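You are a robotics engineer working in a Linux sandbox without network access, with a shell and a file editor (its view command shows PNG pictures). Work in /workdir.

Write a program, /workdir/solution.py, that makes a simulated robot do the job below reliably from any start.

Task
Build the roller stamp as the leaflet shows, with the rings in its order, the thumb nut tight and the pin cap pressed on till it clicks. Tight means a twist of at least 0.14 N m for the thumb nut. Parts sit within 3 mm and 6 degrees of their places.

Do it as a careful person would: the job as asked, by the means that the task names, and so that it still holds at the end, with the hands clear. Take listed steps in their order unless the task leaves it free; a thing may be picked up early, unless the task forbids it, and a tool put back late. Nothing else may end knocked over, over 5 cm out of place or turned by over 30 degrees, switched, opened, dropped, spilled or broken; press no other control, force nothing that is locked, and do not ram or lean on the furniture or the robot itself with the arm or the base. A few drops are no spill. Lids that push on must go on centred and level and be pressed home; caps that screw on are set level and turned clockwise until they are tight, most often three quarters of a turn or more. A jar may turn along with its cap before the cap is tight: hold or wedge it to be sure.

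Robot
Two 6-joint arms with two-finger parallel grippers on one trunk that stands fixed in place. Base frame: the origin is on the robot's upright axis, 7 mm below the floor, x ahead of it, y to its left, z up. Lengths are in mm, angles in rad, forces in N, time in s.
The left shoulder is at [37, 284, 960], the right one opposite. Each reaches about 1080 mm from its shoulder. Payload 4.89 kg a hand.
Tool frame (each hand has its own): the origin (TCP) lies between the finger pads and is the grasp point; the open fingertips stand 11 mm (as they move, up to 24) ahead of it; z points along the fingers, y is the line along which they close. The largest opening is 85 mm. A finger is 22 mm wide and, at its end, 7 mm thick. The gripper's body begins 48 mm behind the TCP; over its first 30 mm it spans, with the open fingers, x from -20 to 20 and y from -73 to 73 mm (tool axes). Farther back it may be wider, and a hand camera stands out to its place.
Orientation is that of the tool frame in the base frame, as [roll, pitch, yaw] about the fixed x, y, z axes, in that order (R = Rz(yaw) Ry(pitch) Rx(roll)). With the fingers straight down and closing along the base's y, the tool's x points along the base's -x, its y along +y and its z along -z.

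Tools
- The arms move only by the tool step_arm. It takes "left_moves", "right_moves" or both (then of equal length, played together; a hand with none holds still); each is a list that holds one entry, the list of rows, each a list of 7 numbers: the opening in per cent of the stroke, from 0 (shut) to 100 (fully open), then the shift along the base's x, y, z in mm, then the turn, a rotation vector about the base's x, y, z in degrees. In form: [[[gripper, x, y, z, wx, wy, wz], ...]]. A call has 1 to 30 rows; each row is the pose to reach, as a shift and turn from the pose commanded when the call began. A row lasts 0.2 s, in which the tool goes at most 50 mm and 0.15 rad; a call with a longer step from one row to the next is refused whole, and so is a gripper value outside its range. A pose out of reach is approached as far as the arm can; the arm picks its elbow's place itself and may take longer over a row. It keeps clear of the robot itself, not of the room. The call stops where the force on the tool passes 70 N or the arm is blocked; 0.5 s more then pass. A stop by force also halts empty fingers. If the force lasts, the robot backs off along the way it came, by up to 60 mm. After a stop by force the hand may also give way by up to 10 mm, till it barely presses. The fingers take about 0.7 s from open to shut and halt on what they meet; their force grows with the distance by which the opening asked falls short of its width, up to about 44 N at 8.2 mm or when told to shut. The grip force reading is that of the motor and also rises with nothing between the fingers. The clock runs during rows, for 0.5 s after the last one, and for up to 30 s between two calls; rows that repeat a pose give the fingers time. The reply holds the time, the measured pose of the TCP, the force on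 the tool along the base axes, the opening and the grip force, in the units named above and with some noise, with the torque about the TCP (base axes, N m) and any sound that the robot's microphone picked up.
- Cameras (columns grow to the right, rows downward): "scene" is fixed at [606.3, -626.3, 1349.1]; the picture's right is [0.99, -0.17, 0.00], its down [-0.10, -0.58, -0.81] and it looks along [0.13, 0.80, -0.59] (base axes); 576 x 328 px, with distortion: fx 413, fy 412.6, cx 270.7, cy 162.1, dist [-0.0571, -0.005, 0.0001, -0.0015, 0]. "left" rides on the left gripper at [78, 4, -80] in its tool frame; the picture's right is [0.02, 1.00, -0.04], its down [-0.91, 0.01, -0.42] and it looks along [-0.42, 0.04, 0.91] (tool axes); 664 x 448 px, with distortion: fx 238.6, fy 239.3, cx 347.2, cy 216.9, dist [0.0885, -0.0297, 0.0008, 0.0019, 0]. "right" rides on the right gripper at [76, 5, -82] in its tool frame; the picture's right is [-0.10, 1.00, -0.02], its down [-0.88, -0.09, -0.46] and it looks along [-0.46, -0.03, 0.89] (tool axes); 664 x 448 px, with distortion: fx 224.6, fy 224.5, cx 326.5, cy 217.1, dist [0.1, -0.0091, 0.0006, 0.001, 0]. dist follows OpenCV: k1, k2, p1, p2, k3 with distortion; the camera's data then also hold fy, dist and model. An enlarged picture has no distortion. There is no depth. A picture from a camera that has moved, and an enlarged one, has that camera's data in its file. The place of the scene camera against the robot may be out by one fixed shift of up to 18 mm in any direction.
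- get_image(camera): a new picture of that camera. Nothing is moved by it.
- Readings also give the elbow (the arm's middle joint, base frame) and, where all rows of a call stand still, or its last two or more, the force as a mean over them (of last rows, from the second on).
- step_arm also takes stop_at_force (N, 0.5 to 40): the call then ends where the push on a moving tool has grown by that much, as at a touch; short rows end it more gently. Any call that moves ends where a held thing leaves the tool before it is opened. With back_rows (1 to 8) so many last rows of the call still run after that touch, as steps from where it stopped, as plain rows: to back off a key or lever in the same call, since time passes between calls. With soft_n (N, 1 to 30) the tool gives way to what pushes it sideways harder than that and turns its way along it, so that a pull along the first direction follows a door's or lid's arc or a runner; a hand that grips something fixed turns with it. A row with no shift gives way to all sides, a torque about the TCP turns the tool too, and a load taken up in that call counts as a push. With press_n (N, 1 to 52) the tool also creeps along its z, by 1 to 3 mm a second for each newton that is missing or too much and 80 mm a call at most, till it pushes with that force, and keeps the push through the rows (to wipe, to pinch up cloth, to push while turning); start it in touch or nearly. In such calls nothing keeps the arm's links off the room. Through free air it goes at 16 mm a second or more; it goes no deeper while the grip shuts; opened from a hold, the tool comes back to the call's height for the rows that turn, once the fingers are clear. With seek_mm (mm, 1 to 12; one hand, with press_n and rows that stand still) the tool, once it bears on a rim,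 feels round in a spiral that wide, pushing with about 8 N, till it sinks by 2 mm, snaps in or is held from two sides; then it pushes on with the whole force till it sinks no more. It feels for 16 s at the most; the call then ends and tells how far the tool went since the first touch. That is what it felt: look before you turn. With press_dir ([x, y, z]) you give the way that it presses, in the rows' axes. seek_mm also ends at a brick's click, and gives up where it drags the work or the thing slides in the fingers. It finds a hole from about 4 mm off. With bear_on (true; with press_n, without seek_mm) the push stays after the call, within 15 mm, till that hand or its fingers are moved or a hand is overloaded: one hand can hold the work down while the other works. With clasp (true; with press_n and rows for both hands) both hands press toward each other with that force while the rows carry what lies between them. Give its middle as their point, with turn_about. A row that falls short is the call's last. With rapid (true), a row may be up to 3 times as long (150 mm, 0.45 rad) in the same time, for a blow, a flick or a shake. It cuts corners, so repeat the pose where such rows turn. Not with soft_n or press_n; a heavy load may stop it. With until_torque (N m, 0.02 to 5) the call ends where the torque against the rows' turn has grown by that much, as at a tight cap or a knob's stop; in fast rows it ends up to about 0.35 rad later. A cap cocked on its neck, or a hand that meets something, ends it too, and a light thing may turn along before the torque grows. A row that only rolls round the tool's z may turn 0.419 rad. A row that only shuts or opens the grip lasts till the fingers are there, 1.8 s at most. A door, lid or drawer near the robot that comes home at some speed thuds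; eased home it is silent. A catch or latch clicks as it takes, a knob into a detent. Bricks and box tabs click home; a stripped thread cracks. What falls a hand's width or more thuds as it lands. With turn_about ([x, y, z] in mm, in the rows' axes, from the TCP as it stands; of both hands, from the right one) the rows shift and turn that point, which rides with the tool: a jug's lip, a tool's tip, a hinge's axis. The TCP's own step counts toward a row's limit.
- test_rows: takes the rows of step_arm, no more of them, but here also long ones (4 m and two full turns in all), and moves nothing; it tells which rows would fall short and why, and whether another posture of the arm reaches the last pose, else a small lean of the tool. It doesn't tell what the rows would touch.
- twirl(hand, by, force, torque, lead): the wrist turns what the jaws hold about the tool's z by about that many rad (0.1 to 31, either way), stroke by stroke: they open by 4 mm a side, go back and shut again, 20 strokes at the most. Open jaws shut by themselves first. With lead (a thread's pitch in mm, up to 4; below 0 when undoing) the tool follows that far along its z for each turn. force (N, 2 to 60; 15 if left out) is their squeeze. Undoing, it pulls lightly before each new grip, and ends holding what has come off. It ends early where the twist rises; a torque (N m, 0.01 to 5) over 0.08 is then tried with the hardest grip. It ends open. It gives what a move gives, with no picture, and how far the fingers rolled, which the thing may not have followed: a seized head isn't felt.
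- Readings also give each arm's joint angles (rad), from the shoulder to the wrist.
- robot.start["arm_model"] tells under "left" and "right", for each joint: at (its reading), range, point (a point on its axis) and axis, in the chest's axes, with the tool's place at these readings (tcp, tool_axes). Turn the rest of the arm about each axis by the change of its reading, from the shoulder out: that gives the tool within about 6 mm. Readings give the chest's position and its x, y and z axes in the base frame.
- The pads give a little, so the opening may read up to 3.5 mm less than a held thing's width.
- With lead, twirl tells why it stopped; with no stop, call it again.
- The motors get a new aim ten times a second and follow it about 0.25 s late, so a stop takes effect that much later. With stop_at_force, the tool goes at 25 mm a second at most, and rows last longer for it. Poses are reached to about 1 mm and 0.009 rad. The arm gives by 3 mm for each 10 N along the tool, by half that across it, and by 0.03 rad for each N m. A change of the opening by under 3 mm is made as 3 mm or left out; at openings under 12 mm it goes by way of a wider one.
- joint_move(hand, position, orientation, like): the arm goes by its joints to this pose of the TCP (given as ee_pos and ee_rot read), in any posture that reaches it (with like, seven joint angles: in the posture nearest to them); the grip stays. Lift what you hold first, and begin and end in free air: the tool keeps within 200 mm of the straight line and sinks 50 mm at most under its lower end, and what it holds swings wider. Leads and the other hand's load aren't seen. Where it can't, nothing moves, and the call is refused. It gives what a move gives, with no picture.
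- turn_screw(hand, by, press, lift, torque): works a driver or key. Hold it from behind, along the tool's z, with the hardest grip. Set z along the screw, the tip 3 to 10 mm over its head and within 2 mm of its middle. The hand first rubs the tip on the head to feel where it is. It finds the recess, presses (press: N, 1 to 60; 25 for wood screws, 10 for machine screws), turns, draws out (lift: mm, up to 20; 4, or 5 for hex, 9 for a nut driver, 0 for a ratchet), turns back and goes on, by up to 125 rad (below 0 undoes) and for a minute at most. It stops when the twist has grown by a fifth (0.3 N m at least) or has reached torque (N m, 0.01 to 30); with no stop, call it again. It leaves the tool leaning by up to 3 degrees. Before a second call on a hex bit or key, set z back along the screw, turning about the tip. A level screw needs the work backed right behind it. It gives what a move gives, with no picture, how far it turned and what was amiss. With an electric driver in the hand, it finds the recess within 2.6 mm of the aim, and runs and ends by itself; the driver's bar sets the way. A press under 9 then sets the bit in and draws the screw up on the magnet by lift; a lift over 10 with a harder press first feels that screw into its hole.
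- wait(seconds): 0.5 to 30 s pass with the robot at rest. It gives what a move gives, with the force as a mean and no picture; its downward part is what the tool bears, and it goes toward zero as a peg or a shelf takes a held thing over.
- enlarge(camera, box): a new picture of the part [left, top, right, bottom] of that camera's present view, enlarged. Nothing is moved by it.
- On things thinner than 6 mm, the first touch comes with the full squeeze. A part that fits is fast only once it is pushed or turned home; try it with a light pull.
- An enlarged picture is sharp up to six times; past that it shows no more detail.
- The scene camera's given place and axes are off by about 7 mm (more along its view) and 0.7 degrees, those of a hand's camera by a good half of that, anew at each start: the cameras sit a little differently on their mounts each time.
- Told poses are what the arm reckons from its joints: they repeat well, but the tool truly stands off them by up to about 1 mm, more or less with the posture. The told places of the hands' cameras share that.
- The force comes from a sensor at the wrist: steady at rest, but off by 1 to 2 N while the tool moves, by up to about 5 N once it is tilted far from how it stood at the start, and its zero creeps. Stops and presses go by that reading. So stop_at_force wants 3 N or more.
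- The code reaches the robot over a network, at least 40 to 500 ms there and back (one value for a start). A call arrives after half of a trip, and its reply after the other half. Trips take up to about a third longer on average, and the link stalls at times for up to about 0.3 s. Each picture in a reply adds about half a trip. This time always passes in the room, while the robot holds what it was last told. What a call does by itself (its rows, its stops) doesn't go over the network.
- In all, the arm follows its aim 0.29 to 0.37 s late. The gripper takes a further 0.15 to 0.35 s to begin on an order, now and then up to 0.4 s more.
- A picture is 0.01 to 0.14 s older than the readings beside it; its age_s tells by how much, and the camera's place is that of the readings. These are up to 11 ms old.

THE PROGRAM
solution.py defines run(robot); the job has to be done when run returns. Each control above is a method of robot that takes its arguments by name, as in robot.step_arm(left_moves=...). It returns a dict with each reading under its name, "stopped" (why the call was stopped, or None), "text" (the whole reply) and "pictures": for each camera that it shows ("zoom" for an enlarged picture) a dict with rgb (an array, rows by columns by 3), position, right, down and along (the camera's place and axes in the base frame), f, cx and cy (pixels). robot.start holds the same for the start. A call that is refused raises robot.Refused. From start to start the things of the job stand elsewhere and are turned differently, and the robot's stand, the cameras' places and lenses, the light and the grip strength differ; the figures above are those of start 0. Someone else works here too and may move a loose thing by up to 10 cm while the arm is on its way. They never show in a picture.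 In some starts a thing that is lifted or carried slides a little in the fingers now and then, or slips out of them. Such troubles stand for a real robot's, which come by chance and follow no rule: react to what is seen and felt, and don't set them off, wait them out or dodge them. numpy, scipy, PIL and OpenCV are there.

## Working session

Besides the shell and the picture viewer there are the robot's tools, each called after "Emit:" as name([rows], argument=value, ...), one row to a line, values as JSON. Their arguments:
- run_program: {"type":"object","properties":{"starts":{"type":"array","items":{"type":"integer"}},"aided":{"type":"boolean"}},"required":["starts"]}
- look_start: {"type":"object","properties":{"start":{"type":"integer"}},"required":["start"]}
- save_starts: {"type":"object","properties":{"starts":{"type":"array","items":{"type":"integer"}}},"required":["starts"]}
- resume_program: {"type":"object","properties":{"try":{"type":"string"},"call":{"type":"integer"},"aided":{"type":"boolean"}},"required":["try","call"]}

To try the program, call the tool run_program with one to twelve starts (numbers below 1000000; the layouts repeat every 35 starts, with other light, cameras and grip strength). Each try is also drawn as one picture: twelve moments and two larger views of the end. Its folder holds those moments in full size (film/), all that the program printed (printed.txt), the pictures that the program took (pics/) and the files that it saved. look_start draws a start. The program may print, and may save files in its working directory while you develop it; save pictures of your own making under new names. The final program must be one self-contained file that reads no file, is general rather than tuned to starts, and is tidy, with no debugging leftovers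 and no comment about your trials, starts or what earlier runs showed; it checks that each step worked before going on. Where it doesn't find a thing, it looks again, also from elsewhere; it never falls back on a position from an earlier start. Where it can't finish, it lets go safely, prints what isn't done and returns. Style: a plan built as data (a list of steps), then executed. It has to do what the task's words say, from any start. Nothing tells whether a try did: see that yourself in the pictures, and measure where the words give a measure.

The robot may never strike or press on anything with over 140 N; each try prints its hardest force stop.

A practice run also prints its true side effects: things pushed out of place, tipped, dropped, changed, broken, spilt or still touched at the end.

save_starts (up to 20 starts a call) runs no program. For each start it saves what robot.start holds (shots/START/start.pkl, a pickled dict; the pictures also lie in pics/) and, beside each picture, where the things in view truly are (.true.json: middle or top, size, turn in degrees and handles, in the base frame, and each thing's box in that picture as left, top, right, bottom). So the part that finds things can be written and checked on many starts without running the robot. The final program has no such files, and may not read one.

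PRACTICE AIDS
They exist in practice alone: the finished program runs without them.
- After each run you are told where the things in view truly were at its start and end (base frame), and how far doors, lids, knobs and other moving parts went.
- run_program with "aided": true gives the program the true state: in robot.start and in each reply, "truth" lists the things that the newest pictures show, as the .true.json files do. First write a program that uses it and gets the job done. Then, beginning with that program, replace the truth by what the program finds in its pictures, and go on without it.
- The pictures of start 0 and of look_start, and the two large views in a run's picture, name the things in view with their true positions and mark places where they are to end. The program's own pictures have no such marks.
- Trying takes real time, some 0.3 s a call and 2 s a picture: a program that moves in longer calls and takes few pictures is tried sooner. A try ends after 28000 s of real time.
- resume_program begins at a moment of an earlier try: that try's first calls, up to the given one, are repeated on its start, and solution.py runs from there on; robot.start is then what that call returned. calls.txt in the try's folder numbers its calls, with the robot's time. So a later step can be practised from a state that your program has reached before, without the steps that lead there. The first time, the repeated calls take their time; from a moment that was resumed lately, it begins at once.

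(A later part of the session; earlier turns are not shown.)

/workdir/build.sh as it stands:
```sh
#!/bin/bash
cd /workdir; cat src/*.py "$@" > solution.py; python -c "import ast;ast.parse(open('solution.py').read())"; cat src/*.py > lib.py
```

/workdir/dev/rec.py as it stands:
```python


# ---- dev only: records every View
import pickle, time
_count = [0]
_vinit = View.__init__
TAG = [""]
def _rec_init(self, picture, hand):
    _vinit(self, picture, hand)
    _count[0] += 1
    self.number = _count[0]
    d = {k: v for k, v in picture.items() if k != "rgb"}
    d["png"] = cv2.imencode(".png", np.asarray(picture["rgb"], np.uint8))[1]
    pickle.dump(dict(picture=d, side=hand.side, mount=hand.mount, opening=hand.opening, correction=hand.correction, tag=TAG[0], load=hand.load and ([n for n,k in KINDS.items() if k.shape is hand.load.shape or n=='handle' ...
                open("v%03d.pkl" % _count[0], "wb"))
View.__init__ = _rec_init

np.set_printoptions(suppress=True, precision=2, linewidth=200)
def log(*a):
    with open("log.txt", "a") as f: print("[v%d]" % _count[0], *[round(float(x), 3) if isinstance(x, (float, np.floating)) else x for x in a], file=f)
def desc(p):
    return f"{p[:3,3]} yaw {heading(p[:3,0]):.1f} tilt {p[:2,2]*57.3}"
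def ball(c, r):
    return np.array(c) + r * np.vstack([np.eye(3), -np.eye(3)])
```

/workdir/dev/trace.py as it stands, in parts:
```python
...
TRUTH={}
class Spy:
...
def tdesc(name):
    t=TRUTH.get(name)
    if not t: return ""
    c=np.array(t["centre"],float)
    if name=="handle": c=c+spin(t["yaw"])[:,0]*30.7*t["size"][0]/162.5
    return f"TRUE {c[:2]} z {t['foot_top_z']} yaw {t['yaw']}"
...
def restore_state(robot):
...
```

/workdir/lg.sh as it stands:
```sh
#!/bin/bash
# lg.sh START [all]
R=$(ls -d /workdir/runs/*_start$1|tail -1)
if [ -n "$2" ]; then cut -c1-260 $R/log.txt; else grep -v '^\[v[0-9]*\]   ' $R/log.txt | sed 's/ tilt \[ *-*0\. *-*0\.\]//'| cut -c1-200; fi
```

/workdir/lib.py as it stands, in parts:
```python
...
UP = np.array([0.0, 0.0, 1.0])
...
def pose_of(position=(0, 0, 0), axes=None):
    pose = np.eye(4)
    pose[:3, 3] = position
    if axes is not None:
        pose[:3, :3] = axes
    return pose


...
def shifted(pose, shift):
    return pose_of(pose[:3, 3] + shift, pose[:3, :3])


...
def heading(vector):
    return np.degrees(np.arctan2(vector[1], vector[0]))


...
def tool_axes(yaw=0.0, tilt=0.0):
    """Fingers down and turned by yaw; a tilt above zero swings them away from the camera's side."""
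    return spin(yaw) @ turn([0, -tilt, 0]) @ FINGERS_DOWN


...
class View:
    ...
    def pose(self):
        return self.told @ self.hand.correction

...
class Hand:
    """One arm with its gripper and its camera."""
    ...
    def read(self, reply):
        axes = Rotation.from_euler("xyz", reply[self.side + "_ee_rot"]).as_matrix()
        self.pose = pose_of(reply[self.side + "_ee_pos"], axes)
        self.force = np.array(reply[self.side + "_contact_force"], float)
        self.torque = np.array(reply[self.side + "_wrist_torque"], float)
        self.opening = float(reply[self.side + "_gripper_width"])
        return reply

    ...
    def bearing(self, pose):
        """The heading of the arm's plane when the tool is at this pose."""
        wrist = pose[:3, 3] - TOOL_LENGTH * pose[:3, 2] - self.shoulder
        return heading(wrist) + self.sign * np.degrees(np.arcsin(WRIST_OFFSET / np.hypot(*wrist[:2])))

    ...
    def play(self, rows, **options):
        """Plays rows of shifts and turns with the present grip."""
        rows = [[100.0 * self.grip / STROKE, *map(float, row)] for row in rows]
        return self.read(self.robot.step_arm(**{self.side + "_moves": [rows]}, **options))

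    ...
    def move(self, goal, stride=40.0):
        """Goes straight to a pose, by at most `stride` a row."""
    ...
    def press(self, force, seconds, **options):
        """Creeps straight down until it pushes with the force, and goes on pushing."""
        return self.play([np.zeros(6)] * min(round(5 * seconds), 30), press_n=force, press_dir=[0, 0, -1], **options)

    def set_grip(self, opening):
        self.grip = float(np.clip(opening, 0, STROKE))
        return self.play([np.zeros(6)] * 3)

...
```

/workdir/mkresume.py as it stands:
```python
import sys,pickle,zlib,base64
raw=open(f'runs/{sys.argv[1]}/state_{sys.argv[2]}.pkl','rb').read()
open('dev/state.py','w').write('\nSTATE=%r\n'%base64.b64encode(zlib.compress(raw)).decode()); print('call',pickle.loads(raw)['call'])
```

```bash
cd /workdir && ./lg.sh 2 | grep slid | tr '\n' ' '; ./lg.sh 2 all | sed -n '/^.v67/,$p' | cut -c1-230
```

```text
[v19] slid 1.361 [v27] slid 1.363 [v35] slid 1.319 [v43] slid 0.464 [v51] slid 0.345 [v58] slid -1.152 [v65] slid -0.344 [v67] mounted thumb nut [768.59  38.46 824.94] yaw -0.1 tilt [0. 0.] rel [-0.01  0.08 70.06] sup 0.901 TRUE [769.  39.] z [825.0, 840.0] yaw -89.0
[v67]   #202  l [56.2  0.   0.   0.   0.   0.   0. ]  -> [795.8  31.8 870.5] F [0.3 0.7 0.1] Tz 0.0 w 47.6 
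[v67]   #203  l [56.2  0.   0.   1.4  0.  -0.  -0. ]  -> [795.8  32.1 871.5] F [0.3 0.9 0.2] Tz 0.0 w 47.6 
[v67]   #204  l [ 56.2  -1.3 106.8   0.4 -33.1 -19.9 -86.4]  -> [795.2 138.5 872.3] F [1.4 1.1 1.1] Tz -0.08 w 47.6 
[v67]   #205  l [ 56.2  -0.7   0.4 -40.7   0.1   0.5   0.3]  -> [793.9 138.9 832. ] F [0.5 1.2 1.5] Tz -0.01 w 47.6 
[v68] close handle [768.67  37.16 750.48] yaw -103.8 tilt [0. 0.] sup 0.743 TRUE [769.05  39.1 ] z [750.0, 830.0] yaw -104.0
[v68]   #207  l [ 56.2  -0.5  -1.  -25.1  -0.2  -0.2   0.4]  -> [793.6 137.3 807.1] F [1.5 1.2 1.6] Tz -0.08 w 47.6 
[v68]   #208  l [ 56.2   0.    0.  -30.    0.    0.    0. ] {'stop_at_force': 6} -> [793.5 137.6 776.3] F [1.1 1.7 1.5] Tz -0.05 w 47.6 
[v68]   #209  l [25.6  0.   0.   0.   0.   0.   0. ]  -> [793.5 137.7 776.4] F [1.8 1.8 1.5] Tz -0.09 w 28.0 
[v68]   #210  r [47.1  0.   0.   0.   0.   0.   0. ]  -> [ 539.4 -389.9 1029.8] F [-0.6  0.   0.3] Tz 0.01 w 40.3 
[v68]   #211  r [ 47.1 229.3 427.1 -96.5   0.3   0.1 -12.5]  -> [768.9  36.  934.4] F [-0.9 -0.2  0. ] Tz 0.02 w 40.9 
[v68]   #212  r [ 47.1  -0.2   1.2 -51.1  -0.2   0.2   0.1]  -> [768.5  38.5 881.5] F [-0.8 -0.4  0.4] Tz 0.02 w 40.3 
[v69] close handle [768.98  39.06 749.51] yaw -104.0 tilt [0. 0.] sup 0.673 TRUE [769.05  39.1 ] z [750.0, 830.0] yaw -104.0
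[v70] mounted thumb nut [768.93  39.15 824.34] yaw 0.4 tilt [0. 0.] rel [-0.08 -0.07 70.09] sup 0.884 TRUE [769.  39.] z [825.0, 840.0] yaw -90.0
[v70]   #215  r [ 47.1   0.4   0.7 -29.   -0.2   0.2   0.1]  -> [768.9  38.6 854.2] F [-0.6  0.2  0.5] Tz 0.01 w 40.3 
[v71] mounted thumb nut [768.81  39.07 824.45] yaw 0.4 tilt [0. 0.] rel [ 0.03 -0.15 70.19] sup 0.855 TRUE [769.  39.] z [825.0, 840.0] yaw -90.0
[v71]   #217  r [47.1 -0.1  0.5 -1.6 -0.1 -0.3 -0.4]  -> [768.9  38.6 851.8] F [-0.5  0.1  0.3] Tz 0.01 w 40.3 
[v71]   #218  r [44.7  0.   0.   0.   0.   0.   0. ]  -> [768.8  38.6 851.8] F [-0.8  0.4  0.7] Tz 0.01 w 37.5 
[v71]   #219  r [ 44.7   0.    0.4   0.   -0.3   0.5 149.3]  -> [768.9  39.7 852.3] F [-1.1 -0.3 -0.1] Tz 0.01 w 37.5 
[v71]   #220  r [44.7 -0.1 -0.6 -0.5 -0.1  0.3 37.5]  -> [769.1  38.5 852. ] F [-0.6 -0.2  0.2] Tz 0.0 w 37.5 
[v71]   #221  r [28.2  0.   0.   0.   0.   0.   0. ]  -> [769.1  39.  852.2] F [-0.8 -0.1  0.5] Tz 0.01 w 27.7 
[v71]   #222  r [  28.2    0.     0.    -0.8    0.     0.  -300. ] {'until_torque': 0.08} -> [768.7  39.  851. ] F [-0.8 -0.3  0.7] Tz 0.03 w 27.7 
[v71] TRUE [769.  39.] z [824.0, 839.0] yaw -29.0 TRUE [769.05  39.1 ] z [750.0, 830.0] yaw -104.0 tool [768.7  39.  851. ] yaw 54.0 tilt [ 0.5  -0.15]
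[v71] 18.5
[v71]   #224  r [44.7  0.   0.   0.   0.   0.   0. ]  -> [768.7  39.  851.1] F [-0.4 -0.7  0.8] Tz 0.0 w 38.1 
[v71]   #225  r [ 44.7   0.1   0.    0.   -0.9   0.4 146.3]  -> [768.9  39.3 850.9] F [-0.9 -0.4  1. ] Tz 0.01 w 38.1 
[v71]   #226  r [ 44.7  -0.1  -0.2   0.2  -0.3   0.4 146.3]  -> [768.9  38.6 851.2] F [-0.8 -0.5  0.3] Tz 0.01 w 38.1 
[v71]   #227  r [44.7 -0.1  0.5 -0.1 -0.1  0.   7. ]  -> [768.7  39.6 851.3] F [-0.5 -0.6  0.2] Tz 0.01 w 38.1 
[v71]   #228  r [28.2  0.   0.   0.   0.   0.   0. ]  -> [768.6  39.3 851.4] F [-0.6 -0.3  0.1] Tz 0.0 w 27.7 
[v71]   #229  r [  28.2    0.     0.    -0.8    0.     0.  -300. ] {'until_torque': 0.08} -> [768.9  39.1 850.4] F [-1.2 -0.8  0.1] Tz 0.03 w 27.7 
[v71] TRUE [769.  39.] z [823.0, 838.0] yaw 31.0 TRUE [769.05  39.1 ] z [750.0, 830.0] yaw -104.0 tool [768.9  39.1 850.4] yaw 53.6 tilt [ 0.17 -0.12]
[v71] 18.0
[v71]   #231  r [44.7  0.   0.   0.   0.   0.   0. ]  -> [768.8  39.2 850.4] F [-0.9 -0.1  0.3] Tz 0.01 w 38.1 
[v71]   #232  r [ 44.7   0.   -0.1   0.   -0.3   0.3 146.5]  -> [768.7  39.6 850.2] F [-0.5 -0.2  0.2] Tz 0.01 w 38.1 
[v71]   #233  r [ 44.7   0.1  -0.5   0.2  -0.3   0.3 146.3]  -> [769.3  38.8 850.3] F [-0.8 -0.4  0.8] Tz 0.01 w 38.1 
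[v71]   #234  r [44.7 -0.5  0.3  0.1  0.  -0.   7.6]  -> [769.2  38.9 850.4] F [-0.8 -0.3  0.8] Tz 0.01 w 38.1 
[v71]   #235  r [28.2  0.   0.   0.   0.   0.   0. ]  -> [769.   39.2 850.5] F [1.9 1.1 0.4] Tz 0.0 w 27.7 
[v71]   #236  r [  28.2    0.     0.    -0.8    0.     0.  -300. ] {'until_torque': 0.08} -> [769.   39.1 849.6] F [-0.9  0.2  0.7] Tz 0.04 w 27.7 
[v71] TRUE [769.  39.] z [822.0, 837.0] yaw 91.0 TRUE [769.05  39.1 ] z [750.0, 830.0] yaw -104.0 tool [769.   39.1 849.6] yaw 54.0 tilt [-0.14 -0.04]
[v71] 18.4
[v71]   #238  r [44.7  0.   0.   0.   0.   0.   0. ]  -> [768.9  39.1 849.6] F [-0.4 -0.6  0.5] Tz 0.0 w 38.1 
[v71]   #239  r [ 44.7  -0.   -0.    0.    0.3   0.1 149.9]  -> [768.7  38.9 849.7] F [-0.5  0.   0.3] Tz 0.0 w 38.1 
[v71]   #240  r [ 44.7   0.1   0.2  -0.1   0.5   0.  149.7]  -> [768.7  39.  849.2] F [-0.8 -0.1  0.3] Tz 0.0 w 38.1 
[v71]   #241  r [28.2  0.   0.   0.   0.   0.   0. ]  -> [768.7  39.3 849.5] F [-0.5  0.   0.5] Tz -0.01 w 27.7 
[v71]   #242  r [  28.2    0.     0.    -0.8    0.     0.  -300. ] {'until_torque': 0.08} -> [768.6  38.9 848.7] F [-1.  -0.8  0.7] Tz 0.04 w 27.7 
[v71] TRUE [769.  39.] z [821.0, 836.0] yaw 152.0 TRUE [769.05  39.1 ] z [750.0, 830.0] yaw -104.0 tool [768.6  38.9 848.7] yaw 53.5 tilt [-0.12 -0.2 ]
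[v71] 18.5
[v71]   #244  r [44.7  0.   0.   0.   0.   0.   0. ]  -> [768.6  39.  848.7] F [-0.6 -0.2  0.6] Tz 0.01 w 38.1 
[v71]   #245  r [ 44.7   0.1   0.    0.    0.3   0.4 146.4]  -> [769.   39.5 848.8] F [-0.6 -0.5  0.9] Tz 0.0 w 38.1 
[v71]   #246  r [ 44.7  -0.2  -0.4  -0.1   0.5   0.2 146.6]  -> [768.3  38.6 848.6] F [-1.  -0.4  0.6] Tz -0.01 w 38.1 
[v71]   #247  r [44.7  0.5  0.5  0.1  0.  -0.4  7.3]  -> [769.  39. 849.] F [-1.3 -0.3  0.3] Tz -0.02 w 38.1 
[v71]   #248  r [28.2  0.   0.   0.   0.   0.   0. ]  -> [769.2  39.2 849.1] F [-0.7 -0.5  0.4] Tz 0.0 w 27.7 
[v71]   #249  r [  28.2    0.     0.    -0.8    0.     0.  -300. ] {'until_torque': 0.08} -> [769.6  39.2 848. ] F [-1.2 -0.5  0.4] Tz 0.02 w 27.7 
[v71] TRUE [769.  39.] z [821.0, 836.0] yaw -149.0 TRUE [769.05  39.1 ] z [750.0, 830.0] yaw -104.0 tool [769.6  39.2 848. ] yaw 53.7 tilt [0.14 0.04]
[v71] 18.3
[v71]   #251  r [44.7  0.   0.   0.   0.   0.   0. ]  -> [769.6  39.2 848. ] F [-0.8 -0.5  0.1] Tz -0.01 w 38.1 
[v71]   #252  r [ 44.7  -0.4  -0.1   0.   -0.3  -0.  146.4]  -> [769.2  39.3 848. ] F [-0.9 -0.3  0.2] Tz 0.0 w 38.1 
[v71]   #253  r [ 44.7  -0.4  -0.2   0.    0.1   0.7 146. ]  -> [768.1  39.1 847.9] F [-0.9 -0.3  0.2] Tz 0.0 w 38.1 
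[v71]   #254  r [44.7  0.7 -0.   0.1  0.1 -0.5  7.3]  -> [769.4  39.5 848.2] F [-0.6 -0.3  0.8] Tz 0.0 w 38.1 
[v71]   #255  r [28.2  0.   0.   0.   0.   0.   0. ]  -> [769.3  39.3 848.3] F [-0.7 -0.1  0.5] Tz -0.01 w 27.7 
[v71]   #256  r [  28.2    0.     0.    -0.8    0.     0.  -300. ] {'until_torque': 0.08} -> [769.1  39.1 847.3] F [-1.3  0.1  0.3] Tz 0.02 w 27.7 
[v71] TRUE [769.  39.] z [820.0, 835.0] yaw -88.0 TRUE [769.05  39.1 ] z [750.0, 830.0] yaw -104.0 tool [769.1  39.1 847.3] yaw 53.6 tilt [0.5  0.13]
[v71] 18.4
[v71]   #258  r [44.7  0.   0.   0.   0.   0.   0. ]  -> [769.1  39.1 847.4] F [-0.6  0.1  0.7] Tz 0.0 w 38.1 
[v71]   #259  r [ 44.7  -0.1  -0.    0.   -1.   -0.2 146.4]  -> [768.7  38.9 847.6] F [-1.1 -0.4 -0.1] Tz -0.01 w 38.1 
[v71]   #260  r [ 44.7   0.1   0.2  -0.2  -0.6   0.6 146.6]  -> [768.8  39.4 847.1] F [-0.8 -0.4 -0.1] Tz -0.01 w 38.1 
[v71]   #261  r [44.7  0.  -0.3  0.3  0.3 -0.1  7.1]  -> [769.4  38.6 847.9] F [-0.9 -0.2  0.5] Tz -0.01 w 38.1 
[v71]   #262  r [28.2  0.   0.   0.   0.   0.   0. ]  -> [769.6  38.8 847.1] F [-1.   0.1  0.4] Tz -0.01 w 27.7 
[v71]   #263  r [  28.2    0.     0.    -0.8    0.     0.  -300. ] {'until_torque': 0.08} -> [769.6  39.  847. ] F [-1.2 -0.1 -0.2] Tz -0.1 w 27.7 stopped in row 6 (right hand): the torque grew by the amount asked; the commanded p
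[v71] TRUE [769.  39.] z [819.0, 835.0] yaw -140.0 TRUE [769.05  39.1 ] z [750.0, 830.0] yaw -104.0 tool [769.6  39.  847. ] yaw -57.8 tilt [0.21 0.27]
[v71] 18.7
```

```bash
cd /workdir && python mkresume.py 018_start2 s6 && cat > dev/exp2.py <<'EOF'

def run(robot):
    robot=Spy(robot); b,_=restore_state(robot); h=b.hands[1]
    def tr(r):
        robot.get_image(camera=h.side); log("nut",TRUTH["thumb nut"]["yaw"],TRUTH["thumb nut"]["foot_top_z"],"tool",heading(h.pose[:3,0]),"Tz",h.torque[2],"grip",r["right_finger_force"],r["stopped"] or "",[l for l in r["text"].split("\n") if "sound" in l or "heard" in l])
    for i in range(14):
        tr(h.play([[0,0,0,0,0,-k] for k in (2,4,4,4)]))
    h.set_grip(0)
    for i in range(20):
        tr(h.play([[0,0,0,0,0,-k] for k in (4,8,8,8)]))
EOF
./build.sh dev/rec.py dev/trace.py dev/state.py dev/exp2.py
```

```text
call 262
```

Emit:
resume_program(try="018_start2", call=263, aided=true)

```text
start 2: the program ran to its end; ended at 532 s after 69 calls; force stops 0; side effects: roller handle is still touched; roller nut is still touched; picture: runs/019_start2/film.png
truly, at the start (base frame, mm): roller stamp handle middle [777.0, 71.0, 790.0], turned -104.0 degrees; roller hub middle [806.0, -45.0, 775.0], turned 115.0 degrees; blue bone ring middle [676.0, -72.0, 755.0], turned -17.0 degrees; red heart ring middle [839.0, -130.0, 755.0], turned -157.0 degrees; yellow paw ring middle [848.0, 191.0, 755.0], turned -116.0 degrees; green dot ring middle [862.0, 97.0, 755.0], turned -172.0 degrees; side disc middle [774.0, -221.0, 754.0], turned 57.0 degrees; ink roller middle [694.0, -137.0, 776.0], turned 100.0 degrees; thumb nut middle [625.0, 115.0, 757.0], turned -90.0 degrees; pin cap middle [742.0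, 233.0, 757.0], turned -179.0 degrees; battery lamp middle [679.0, 277.0, 784.0], turned -83.0 degrees
truly, at the end (base frame, mm): roller stamp handle middle [777.0, 71.0, 790.0], turned -104.0 degrees; roller hub middle [769.0, 39.0, 784.0], turned -165.0 degrees; blue bone ring middle [769.0, 39.0, 768.0], turned -45.0 degrees; red heart ring middle [770.0, 39.0, 780.0], turned -105.0 degrees; yellow paw ring middle [770.0, 39.0, 792.0], turned -105.0 degrees; green dot ring middle [769.0, 39.0, 804.0], turned -105.0 degrees; side disc middle [769.0, 39.0, 814.0], turned 102.0 degrees; ink roller middle [694.0, -137.0, 776.0], turned 100.0 degrees; thumb nut middle [769.0, 39.0, 827.0], turned -162.0 degrees; pin cap middle [742.0, 233.0, 757.0], turned -179.0 degrees; light box lid middle [846.0, 298.0, 764.0], turned -92.0 degrees; battery lamp middle [679.0, 277.0, 784.0], turned -83.0 degrees; leaflet middle [1041.0, 1.0, 887.0], turned -92.0 degrees; light box case middle [836.0, 473.0, 795.0], turned -109.0 degrees; leaflet middle [1057.0, 450.0, 887.0], turned -91.0 degrees
```

```bash
cd /workdir && ./lg.sh 2; ./lg.sh 2 all | awk 'length>150'
```

```text
[v0] nut -143.0 [819.0, 834.0] tool -61.364 Tz 0.12 grip 18.2  []
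[v0] nut -147.0 [819.0, 834.0] tool -65.489 Tz 0.15 grip 18.3  []
[v0] nut -148.0 [819.0, 834.0] tool -69.213 Tz 0.16 grip 18.7  []
[v0] nut -151.0 [819.0, 834.0] tool -73.281 Tz 0.15 grip 18.0  []
[v0] nut -151.0 [819.0, 834.0] tool -77.177 Tz 0.13 grip 18.1  []
[v0] nut -151.0 [819.0, 834.0] tool -81.188 Tz 0.13 grip 18.9  []
[v0] nut -151.0 [819.0, 834.0] tool -85.428 Tz 0.17 grip 18.3  []
[v0] nut -152.0 [819.0, 834.0] tool -89.324 Tz 0.2 grip 18.1  []
[v0] nut -152.0 [819.0, 834.0] tool -93.392 Tz 0.14 grip 18.1  []
[v0] nut -152.0 [819.0, 834.0] tool -97.403 Tz 0.16 grip 18.5  []
[v0] nut -152.0 [819.0, 834.0] tool -101.299 Tz 0.19 grip 18.3  []
[v0] nut -153.0 [819.0, 834.0] tool -105.195 Tz 0.21 grip 18.2  []
[v0] nut -153.0 [819.0, 834.0] tool -109.378 Tz 0.13 grip 18.4  []
[v0] nut -153.0 [819.0, 834.0] tool -113.388 Tz 0.12 grip 18.7  []
[v0] nut -154.0 [819.0, 834.0] tool -121.41 Tz 0.21 grip 23.4  []
[v0] nut -155.0 [819.0, 834.0] tool -129.431 Tz 0.14 grip 23.3  []
[v0] nut -156.0 [819.0, 834.0] tool -137.223 Tz 0.22 grip 23.1  []
[v0] nut -162.0 [819.0, 834.0] tool -145.188 Tz 0.21 grip 22.7  []
[v0] nut -162.0 [819.0, 834.0] tool -153.209 Tz 0.22 grip 24.0  []
[v0] nut -162.0 [819.0, 834.0] tool -161.288 Tz 0.18 grip 23.4  []
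[v0] nut -162.0 [819.0, 834.0] tool -169.424 Tz 0.15 grip 23.5  []
[v0] nut -162.0 [819.0, 834.0] tool -177.216 Tz 0.18 grip 22.5  []
[v0] nut -162.0 [819.0, 834.0] tool 174.809 Tz 0.18 grip 23.6  []
[v0] nut -162.0 [819.0, 834.0] tool 166.731 Tz 0.19 grip 22.8  []
[v0] nut -162.0 [819.0, 834.0] tool 158.824 Tz 0.19 grip 23.3  []
[v0] nut -162.0 [819.0, 834.0] tool 150.917 Tz 0.14 grip 23.6  []
[v0] nut -162.0 [819.0, 834.0] tool 142.781 Tz 0.18 grip 22.7  []
[v0] nut -162.0 [819.0, 834.0] tool 134.588 Tz 0.14 grip 23.4  []
[v0] nut -162.0 [819.0, 834.0] tool 126.796 Tz 0.22 grip 22.8  []
[v0] nut -162.0 [819.0, 834.0] tool 118.717 Tz 0.17 grip 24.1  []
[v0] nut -162.0 [819.0, 834.0] tool 110.695 Tz 0.22 grip 23.8  []
[v0] nut -162.0 [819.0, 834.0] tool 102.617 Tz 0.13 grip 23.6  []
[v0] nut -162.0 [819.0, 834.0] tool 94.825 Tz 0.19 grip 23.2  []
[v0] nut -162.0 [819.0, 834.0] tool 86.803 Tz 0.16 grip 22.8  []
```

```bash
cd /workdir
cat > dev/exp2.py <<'EOF'

def run(robot):
    robot=Spy(robot); b,_=restore_state(robot); h=b.hands[1]; p0=h.pose[:3,3].copy()
    def tr(r,tag=""):
        robot.get_image(camera=h.side); log(tag,"nut",TRUTH["thumb nut"]["yaw"],"handle",TRUTH["handle"]["yaw"],"tool",heading(h.pose[:3,0]),"Tz",h.torque[2],"grip",r["right_finger_force"],r["stopped"] or "",[l for l in r["text"].split("\n") if not l.startswith(("left","right","chest","t:","truth"))])
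    def reset(dz=0):
        h.set_grip(38); h.move(pose_of(p0+dz*UP,tool_axes(h.bearing(h.pose)+60))); h.set_grip(0)
        for i in range(8):
            r=h.play([[0,0,0,0,0,k] for k in (6,12)]); robot.get_image(camera=h.side)
            if -135<TRUTH["thumb nut"]["yaw"]<0: break
        tr(r,"reset")
    for step,n in ((3,30),(10,18),(22,9)):
        reset(); tr(h.play([[0,0,0,0,0,-k*step] for k in range(1,n+1)]),"step %d"%step)
    for tq in (0.2,0.4):
        reset(); tr(h.read(robot.twirl(hand="right",by=4,force=30,torque=tq,lead=1.0)),"twirl %s"%tq)
    reset(-3); tr(h.play([[0,0,0,0,0,-k*10] for k in range(1,19)]),"deeper")
EOF
./build.sh dev/rec.py dev/trace.py dev/state.py dev/exp2.py
```

```text
(no output)
```

Emit:
resume_program(try="018_start2", call=263, aided=true)

```text
start 2: the program ran to its end; ended at 580 s after 68 calls; force stops 0; side effects: roller handle is still touched; roller nut is still touched; picture: runs/020_start2/film.png
truly, at the start (base frame, mm): roller stamp handle middle [777.0, 71.0, 790.0], turned -104.0 degrees; roller hub middle [806.0, -45.0, 775.0], turned 115.0 degrees; blue bone ring middle [676.0, -72.0, 755.0], turned -17.0 degrees; red heart ring middle [839.0, -130.0, 755.0], turned -157.0 degrees; yellow paw ring middle [848.0, 191.0, 755.0], turned -116.0 degrees; green dot ring middle [862.0, 97.0, 755.0], turned -172.0 degrees; side disc middle [774.0, -221.0, 754.0], turned 57.0 degrees; ink roller middle [694.0, -137.0, 776.0], turned 100.0 degrees; thumb nut middle [625.0, 115.0, 757.0], turned -90.0 degrees; pin cap middle [742.0, 233.0, 757.0], turned -179.0 degrees; battery lamp middle [679.0, 277.0, 784.0], turned -83.0 degrees
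truly, at the end (base frame, mm): roller stamp handle middle [777.0, 71.0, 790.0], turned -104.0 degrees; roller hub middle [769.0, 39.0, 784.0], turned -165.0 degrees; blue bone ring middle [769.0, 39.0, 768.0], turned -45.0 degrees; red heart ring middle [770.0, 39.0, 780.0], turned -105.0 degrees; yellow paw ring middle [770.0, 39.0, 792.0], turned -105.0 degrees; green dot ring middle [770.0, 39.0, 804.0], turned -105.0 degrees; side disc middle [769.0, 39.0, 814.0], turned 102.0 degrees; ink roller middle [694.0, -137.0, 776.0], turned 100.0 degrees; thumb nut middle [769.0, 39.0, 827.0], turned -162.0 degrees; light box lid middle [846.0, 298.0, 764.0], turned -92.0 degrees; battery lamp middle [679.0, 277.0, 784.0], turned -83.0 degrees; leaflet middle [1041.0, 1.0, 887.0], turned -92.0 degrees; leaflet middle [1057.0, 450.0, 887.0], turned -91.0 degrees
```

```bash
cd /workdir && R=$(ls -d runs/*|tail -1); grep -v '   #' $R/log.txt | cut -c1-400
```

```text
[v0] reset nut -128.0 handle -104.0 tool -83.996 Tz -0.04 grip 24.1  []
[v0] step 3 nut -162.0 handle -104.0 tool -173.492 Tz 0.21 grip 23.8  []
[v0] reset nut -132.0 handle -104.0 tool -60.39 Tz -0.03 grip 23.4  []
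[v0] step 10 nut -162.0 handle -104.0 tool 120.207 Tz 0.19 grip 23.0  []
[v0] reset nut -132.0 handle -104.0 tool -59.989 Tz -0.03 grip 23.6  []
[v0] step 22 nut -162.0 handle -104.0 tool 102.388 Tz 0.16 grip 23.9  []
[v0] reset nut -132.0 handle -104.0 tool -60.619 Tz -0.04 grip 24.5  []
[v0] twirl 0.2 nut -154.0 handle -104.0 tool -85.199 Tz -0.01 grip 0.0 the twist at the wrist rose to the torque asked for ['fingers rolled: 0.157', 'strokes: 2', 'stopped: the twist at the wrist rose to the torque asked for']
[v0] reset nut -130.0 handle -104.0 tool -72.307 Tz -0.04 grip 24.0  []
[v0] twirl 0.4 nut -161.0 handle -104.0 tool 58.499 Tz 0.0 grip 0.0  ['fingers rolled: 3.997', 'strokes: 2']
[v0] reset nut -131.0 handle -104.0 tool -60.103 Tz -0.03 grip 24.0  []
[v0] deeper nut -162.0 handle -104.0 tool 119.977 Tz 0.2 grip 23.3  []
```

```bash
cd /workdir
cat > dev/exp2.py <<'EOF'

def run(robot):
    robot=Spy(robot); s=robot.start
    h=Hand.__new__(Hand); h.robot=robot; h.side="left"; h.sign=1; h.read(s); h.grip=10; h.shoulder=np.array([60,420,960.])
    def tr(r):
        robot.get_image(camera="left"); log(tdesc("pin cap"),TRUTH["pin cap"]["tilt"],tdesc("handle"),{k:v for k,v in r.items() if not k.startswith(("left","right","chest","truth","text","pict"))})
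    p=pose_of(h.pose[:3,3],tool_axes(heading(-h.pose[:3,0])))
    h.set_grip(24); h.move(shifted(p,20*UP)); tr(h.set_grip(0))
    for f in (4,8,12,16,20,25,30,35,40,45,52):
        tr(h.press(f,2))
    h.move(shifted(p,20*UP)); tr(h.set_grip(24)); h.move(p); tr(h.set_grip(0))
    for i in range(4): tr(h.play([[0,0,1,0,0,0]]*3))
EOF
./build.sh dev/rec.py dev/trace.py dev/exp2.py
```

```text
(no output)
```

Emit:
resume_program(try="014_start2", call=249, aided=true)

```text
start 2: the program crashed; ended at 415 s after 27 calls; force stops 0; side effects: roller stop is still touched; picture: runs/021_start2/film.png
truly, at the start (base frame, mm): roller stamp handle middle [777.0, 71.0, 790.0], turned -104.0 degrees; roller hub middle [806.0, -45.0, 775.0], turned 115.0 degrees; blue bone ring middle [676.0, -72.0, 755.0], turned -17.0 degrees; red heart ring middle [839.0, -130.0, 755.0], turned -157.0 degrees; yellow paw ring middle [848.0, 191.0, 755.0], turned -116.0 degrees; green dot ring middle [862.0, 97.0, 755.0], turned -172.0 degrees; side disc middle [774.0, -221.0, 754.0], turned 57.0 degrees; ink roller middle [694.0, -137.0, 776.0], turned 100.0 degrees; thumb nut middle [625.0, 115.0, 757.0], turned -90.0 degrees; pin cap middle [742.0, 233.0, 757.0], turned -179.0 degrees; battery lamp middle [679.0, 277.0, 784.0], turned -83.0 degrees
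truly, at the end (base frame, mm): roller stamp handle middle [776.0, 70.0, 790.0], turned -102.0 degrees; blue bone ring middle [769.0, 38.0, 768.0], turned -44.0 degrees; red heart ring middle [769.0, 39.0, 780.0], turned -104.0 degrees; yellow paw ring middle [769.0, 38.0, 792.0], turned 16.0 degrees; green dot ring middle [769.0, 39.0, 804.0], turned -104.0 degrees; side disc middle [769.0, 38.0, 814.0], turned 104.0 degrees; ink roller middle [761.0, -1.0, 785.0], turned 171.0 degrees; thumb nut middle [769.0, 38.0, 832.0], turned -78.0 degrees; pin cap middle [761.0, -1.0, 820.0], turned 98.0 degrees; leaflet middle [1041.0, 1.0, 887.0], turned -92.0 degrees; battery lamp middle [679.0, 277.0, 784.0], turned -83.0 degrees; light box lid middle [846.0, 298.0, 764.0], turned -92.0 degrees; yellow baby t-shirt middle [800.0, -413.0, 772.0], its own corners (two of the hem, then the upper outer ends) [[772.0, -460.0, 751.0], [742.0, -399.0, 751.0], [771.0, -365.0, 751.0], [865.0, -493.0, 751.0]], the middle of its top edge [792.0, -384.0, 780.0], 28% lying open
Traceback (most recent call last):
  File "solution.py", line 1418, in run
    h.move(shifted(p,20*UP)); tr(h.set_grip(24)); h.move(p); tr(h.set_grip(0))
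    ~~~~~~^^^^^^^^^^^^^^^^^^
  File "solution.py", line 287, in move
    raise Setback(f"the {self.side} hand fell short")
<run_path>.Setback: the left hand fell short
```

```bash
cd /workdir && R=$(ls -d runs/*|tail -1); cat $R/log.txt | sed "s/, 'press_dir.*}  *->/ ->/; s/   0. *0. *0. *0. *0. *\]//" | cut -c1-220
```

```text
[v0]   #1  l [28.2  0.  -> [759.3  -0.6 841.3] F [0.1 0.7 0.7] Tz 0.01 w 24.1 
[v0]   #2  l [28.2  0.   0.  20.   0.3  0.1 -0. ]  -> [759.2  -0.5 857.9] F [0.1 0.4 0.3] Tz -0.02 w 24.4 
[v0]   #3  l [0. 0. 0. 0. 0. 0. 0.]  -> [759.1  -0.7 858.2] F [0.  0.6 0.2] Tz -0.02 w 0.0 
[v0] TRUE [760.  -1.] z [814.0, 829.0] yaw 97.0 0 TRUE [768.61  38.97] z [750.0, 830.0] yaw -103.0 {'stopped': None, 't': 383.1}
[v0]   #5  l [0. 0. 0. 0. 0. 0. 0.] {'press_n': 4 -> [759.3  -0.9 852.1] F [-0.8  0.6  4.3] Tz -0.02 w 0.0 
[v0] TRUE [760.  -1.] z [813.0, 829.0] yaw 97.0 0 TRUE [768.61  38.97] z [750.0, 830.0] yaw -103.0 {'stopped': None, 't': 385.9}
[v0]   #7  l [0. 0. 0. 0. 0. 0. 0.] {'press_n': 8 -> [759.4  -1.1 852. ] F [-1.   0.5  7.8] Tz 0.0 w 0.0 
[v0] TRUE [760.  -1.] z [813.0, 829.0] yaw 97.0 0 TRUE [768.61  38.97] z [750.0, 830.0] yaw -103.0 {'stopped': None, 't': 388.7}
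[v0]   #9  l [0. 0. 0. 0. 0. 0. 0.] {'press_n': 12 -> [759.3  -0.8 851.9] F [ 0.4  0.2 11.4] Tz 0.0 w 0.0 
[v0] TRUE [760.  -1.] z [813.0, 828.0] yaw 97.0 0 TRUE [768.61  38.97] z [750.0, 830.0] yaw -103.0 {'stopped': None, 't': 391.5}
[v0]   #11  l [0. 0. 0. 0. 0. 0. 0.] {'press_n': 16 -> [759.5  -1.  851.7] F [-1.7  0.4 16.7] Tz -0.02 w 0.0 
[v0] TRUE [760.  -1.] z [813.0, 828.0] yaw 97.0 0 TRUE [768.61  38.97] z [750.0, 830.0] yaw -103.0 {'stopped': None, 't': 394.4}
[v0]   #13  l [0. 0. 0. 0. 0. 0. 0.] {'press_n': 20 -> [759.4  -0.9 851.7] F [-0.6  0.7 19.9] Tz 0.0 w 0.0 
[v0] TRUE [760.  -1.] z [813.0, 828.0] yaw 97.0 0 TRUE [768.61  38.97] z [750.0, 830.0] yaw -103.0 {'stopped': None, 't': 397.2}
[v0]   #15  l [0. 0. 0. 0. 0. 0. 0.] {'press_n': 25 -> [759.4  -1.3 850.7] F [-1.7  1.2 24.3] Tz 0.01 w 0.0  heard: snap
[v0] TRUE [760.  -1.] z [812.0, 827.0] yaw 97.0 0 TRUE [768.61  37.97] z [749.0, 831.0] yaw -103.0 {'stopped': None, 't': 400.0, 'heard': 'snap'}
[v0]   #17  l [0. 0. 0. 0. 0. 0. 0.] {'press_n': 30 -> [759.8  -1.7 850.7] F [-2.2  1.3 29.9] Tz 0.02 w 0.0 
[v0] TRUE [761.  -2.] z [812.0, 827.0] yaw 98.0 1 TRUE [768.61  37.97] z [749.0, 831.0] yaw -103.0 {'stopped': None, 't': 402.9}
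[v0]   #19  l [0. 0. 0. 0. 0. 0. 0.] {'press_n': 35 -> [760.   -1.6 850.5] F [-3.2  1.1 35.2] Tz 0.02 w 0.0 
[v0] TRUE [761.  -2.] z [812.0, 827.0] yaw 97.0 1 TRUE [768.61  37.97] z [749.0, 831.0] yaw -103.0 {'stopped': None, 't': 405.7}
[v0]   #21  l [0. 0. 0. 0. 0. 0. 0.] {'press_n': 40 -> [760.2  -1.8 850.4] F [-4.   0.7 38.8] Tz 0.03 w 0.0 
[v0] TRUE [761.  -2.] z [812.0, 827.0] yaw 97.0 1 TRUE [769.17  37.85] z [749.0, 831.0] yaw -102.0 {'stopped': None, 't': 408.5}
[v0]   #23  l [0. 0. 0. 0. 0. 0. 0.] {'press_n': 45 -> [760.8  -2.1 850.3] F [-4.7  1.1 44.1] Tz 0.02 w 0.0 
[v0] TRUE [762.  -2.] z [812.0, 828.0] yaw 98.0 1 TRUE [770.17  37.85] z [749.0, 832.0] yaw -102.0 {'stopped': None, 't': 411.3}
[v0]   #25  l [0. 0. 0. 0. 0. 0. 0.] {'press_n': 52 -> [761.1  -2.4 850.3] F [-4.5  2.2 52.5] Tz 0.03 w 0.0 
[v0] TRUE [762.  -2.] z [812.0, 828.0] yaw 98.0 1 TRUE [770.17  37.85] z [749.0, 833.0] yaw -102.0 {'stopped': None, 't': 414.2}
[v0]   #27  l [ 0.  -1.8  1.8 11.   0.2  1.  -0.1]  -> [760.   -1.2 850.5] F [ 2.2 -4.6 29.9] Tz 0.01 w 0.0 
```

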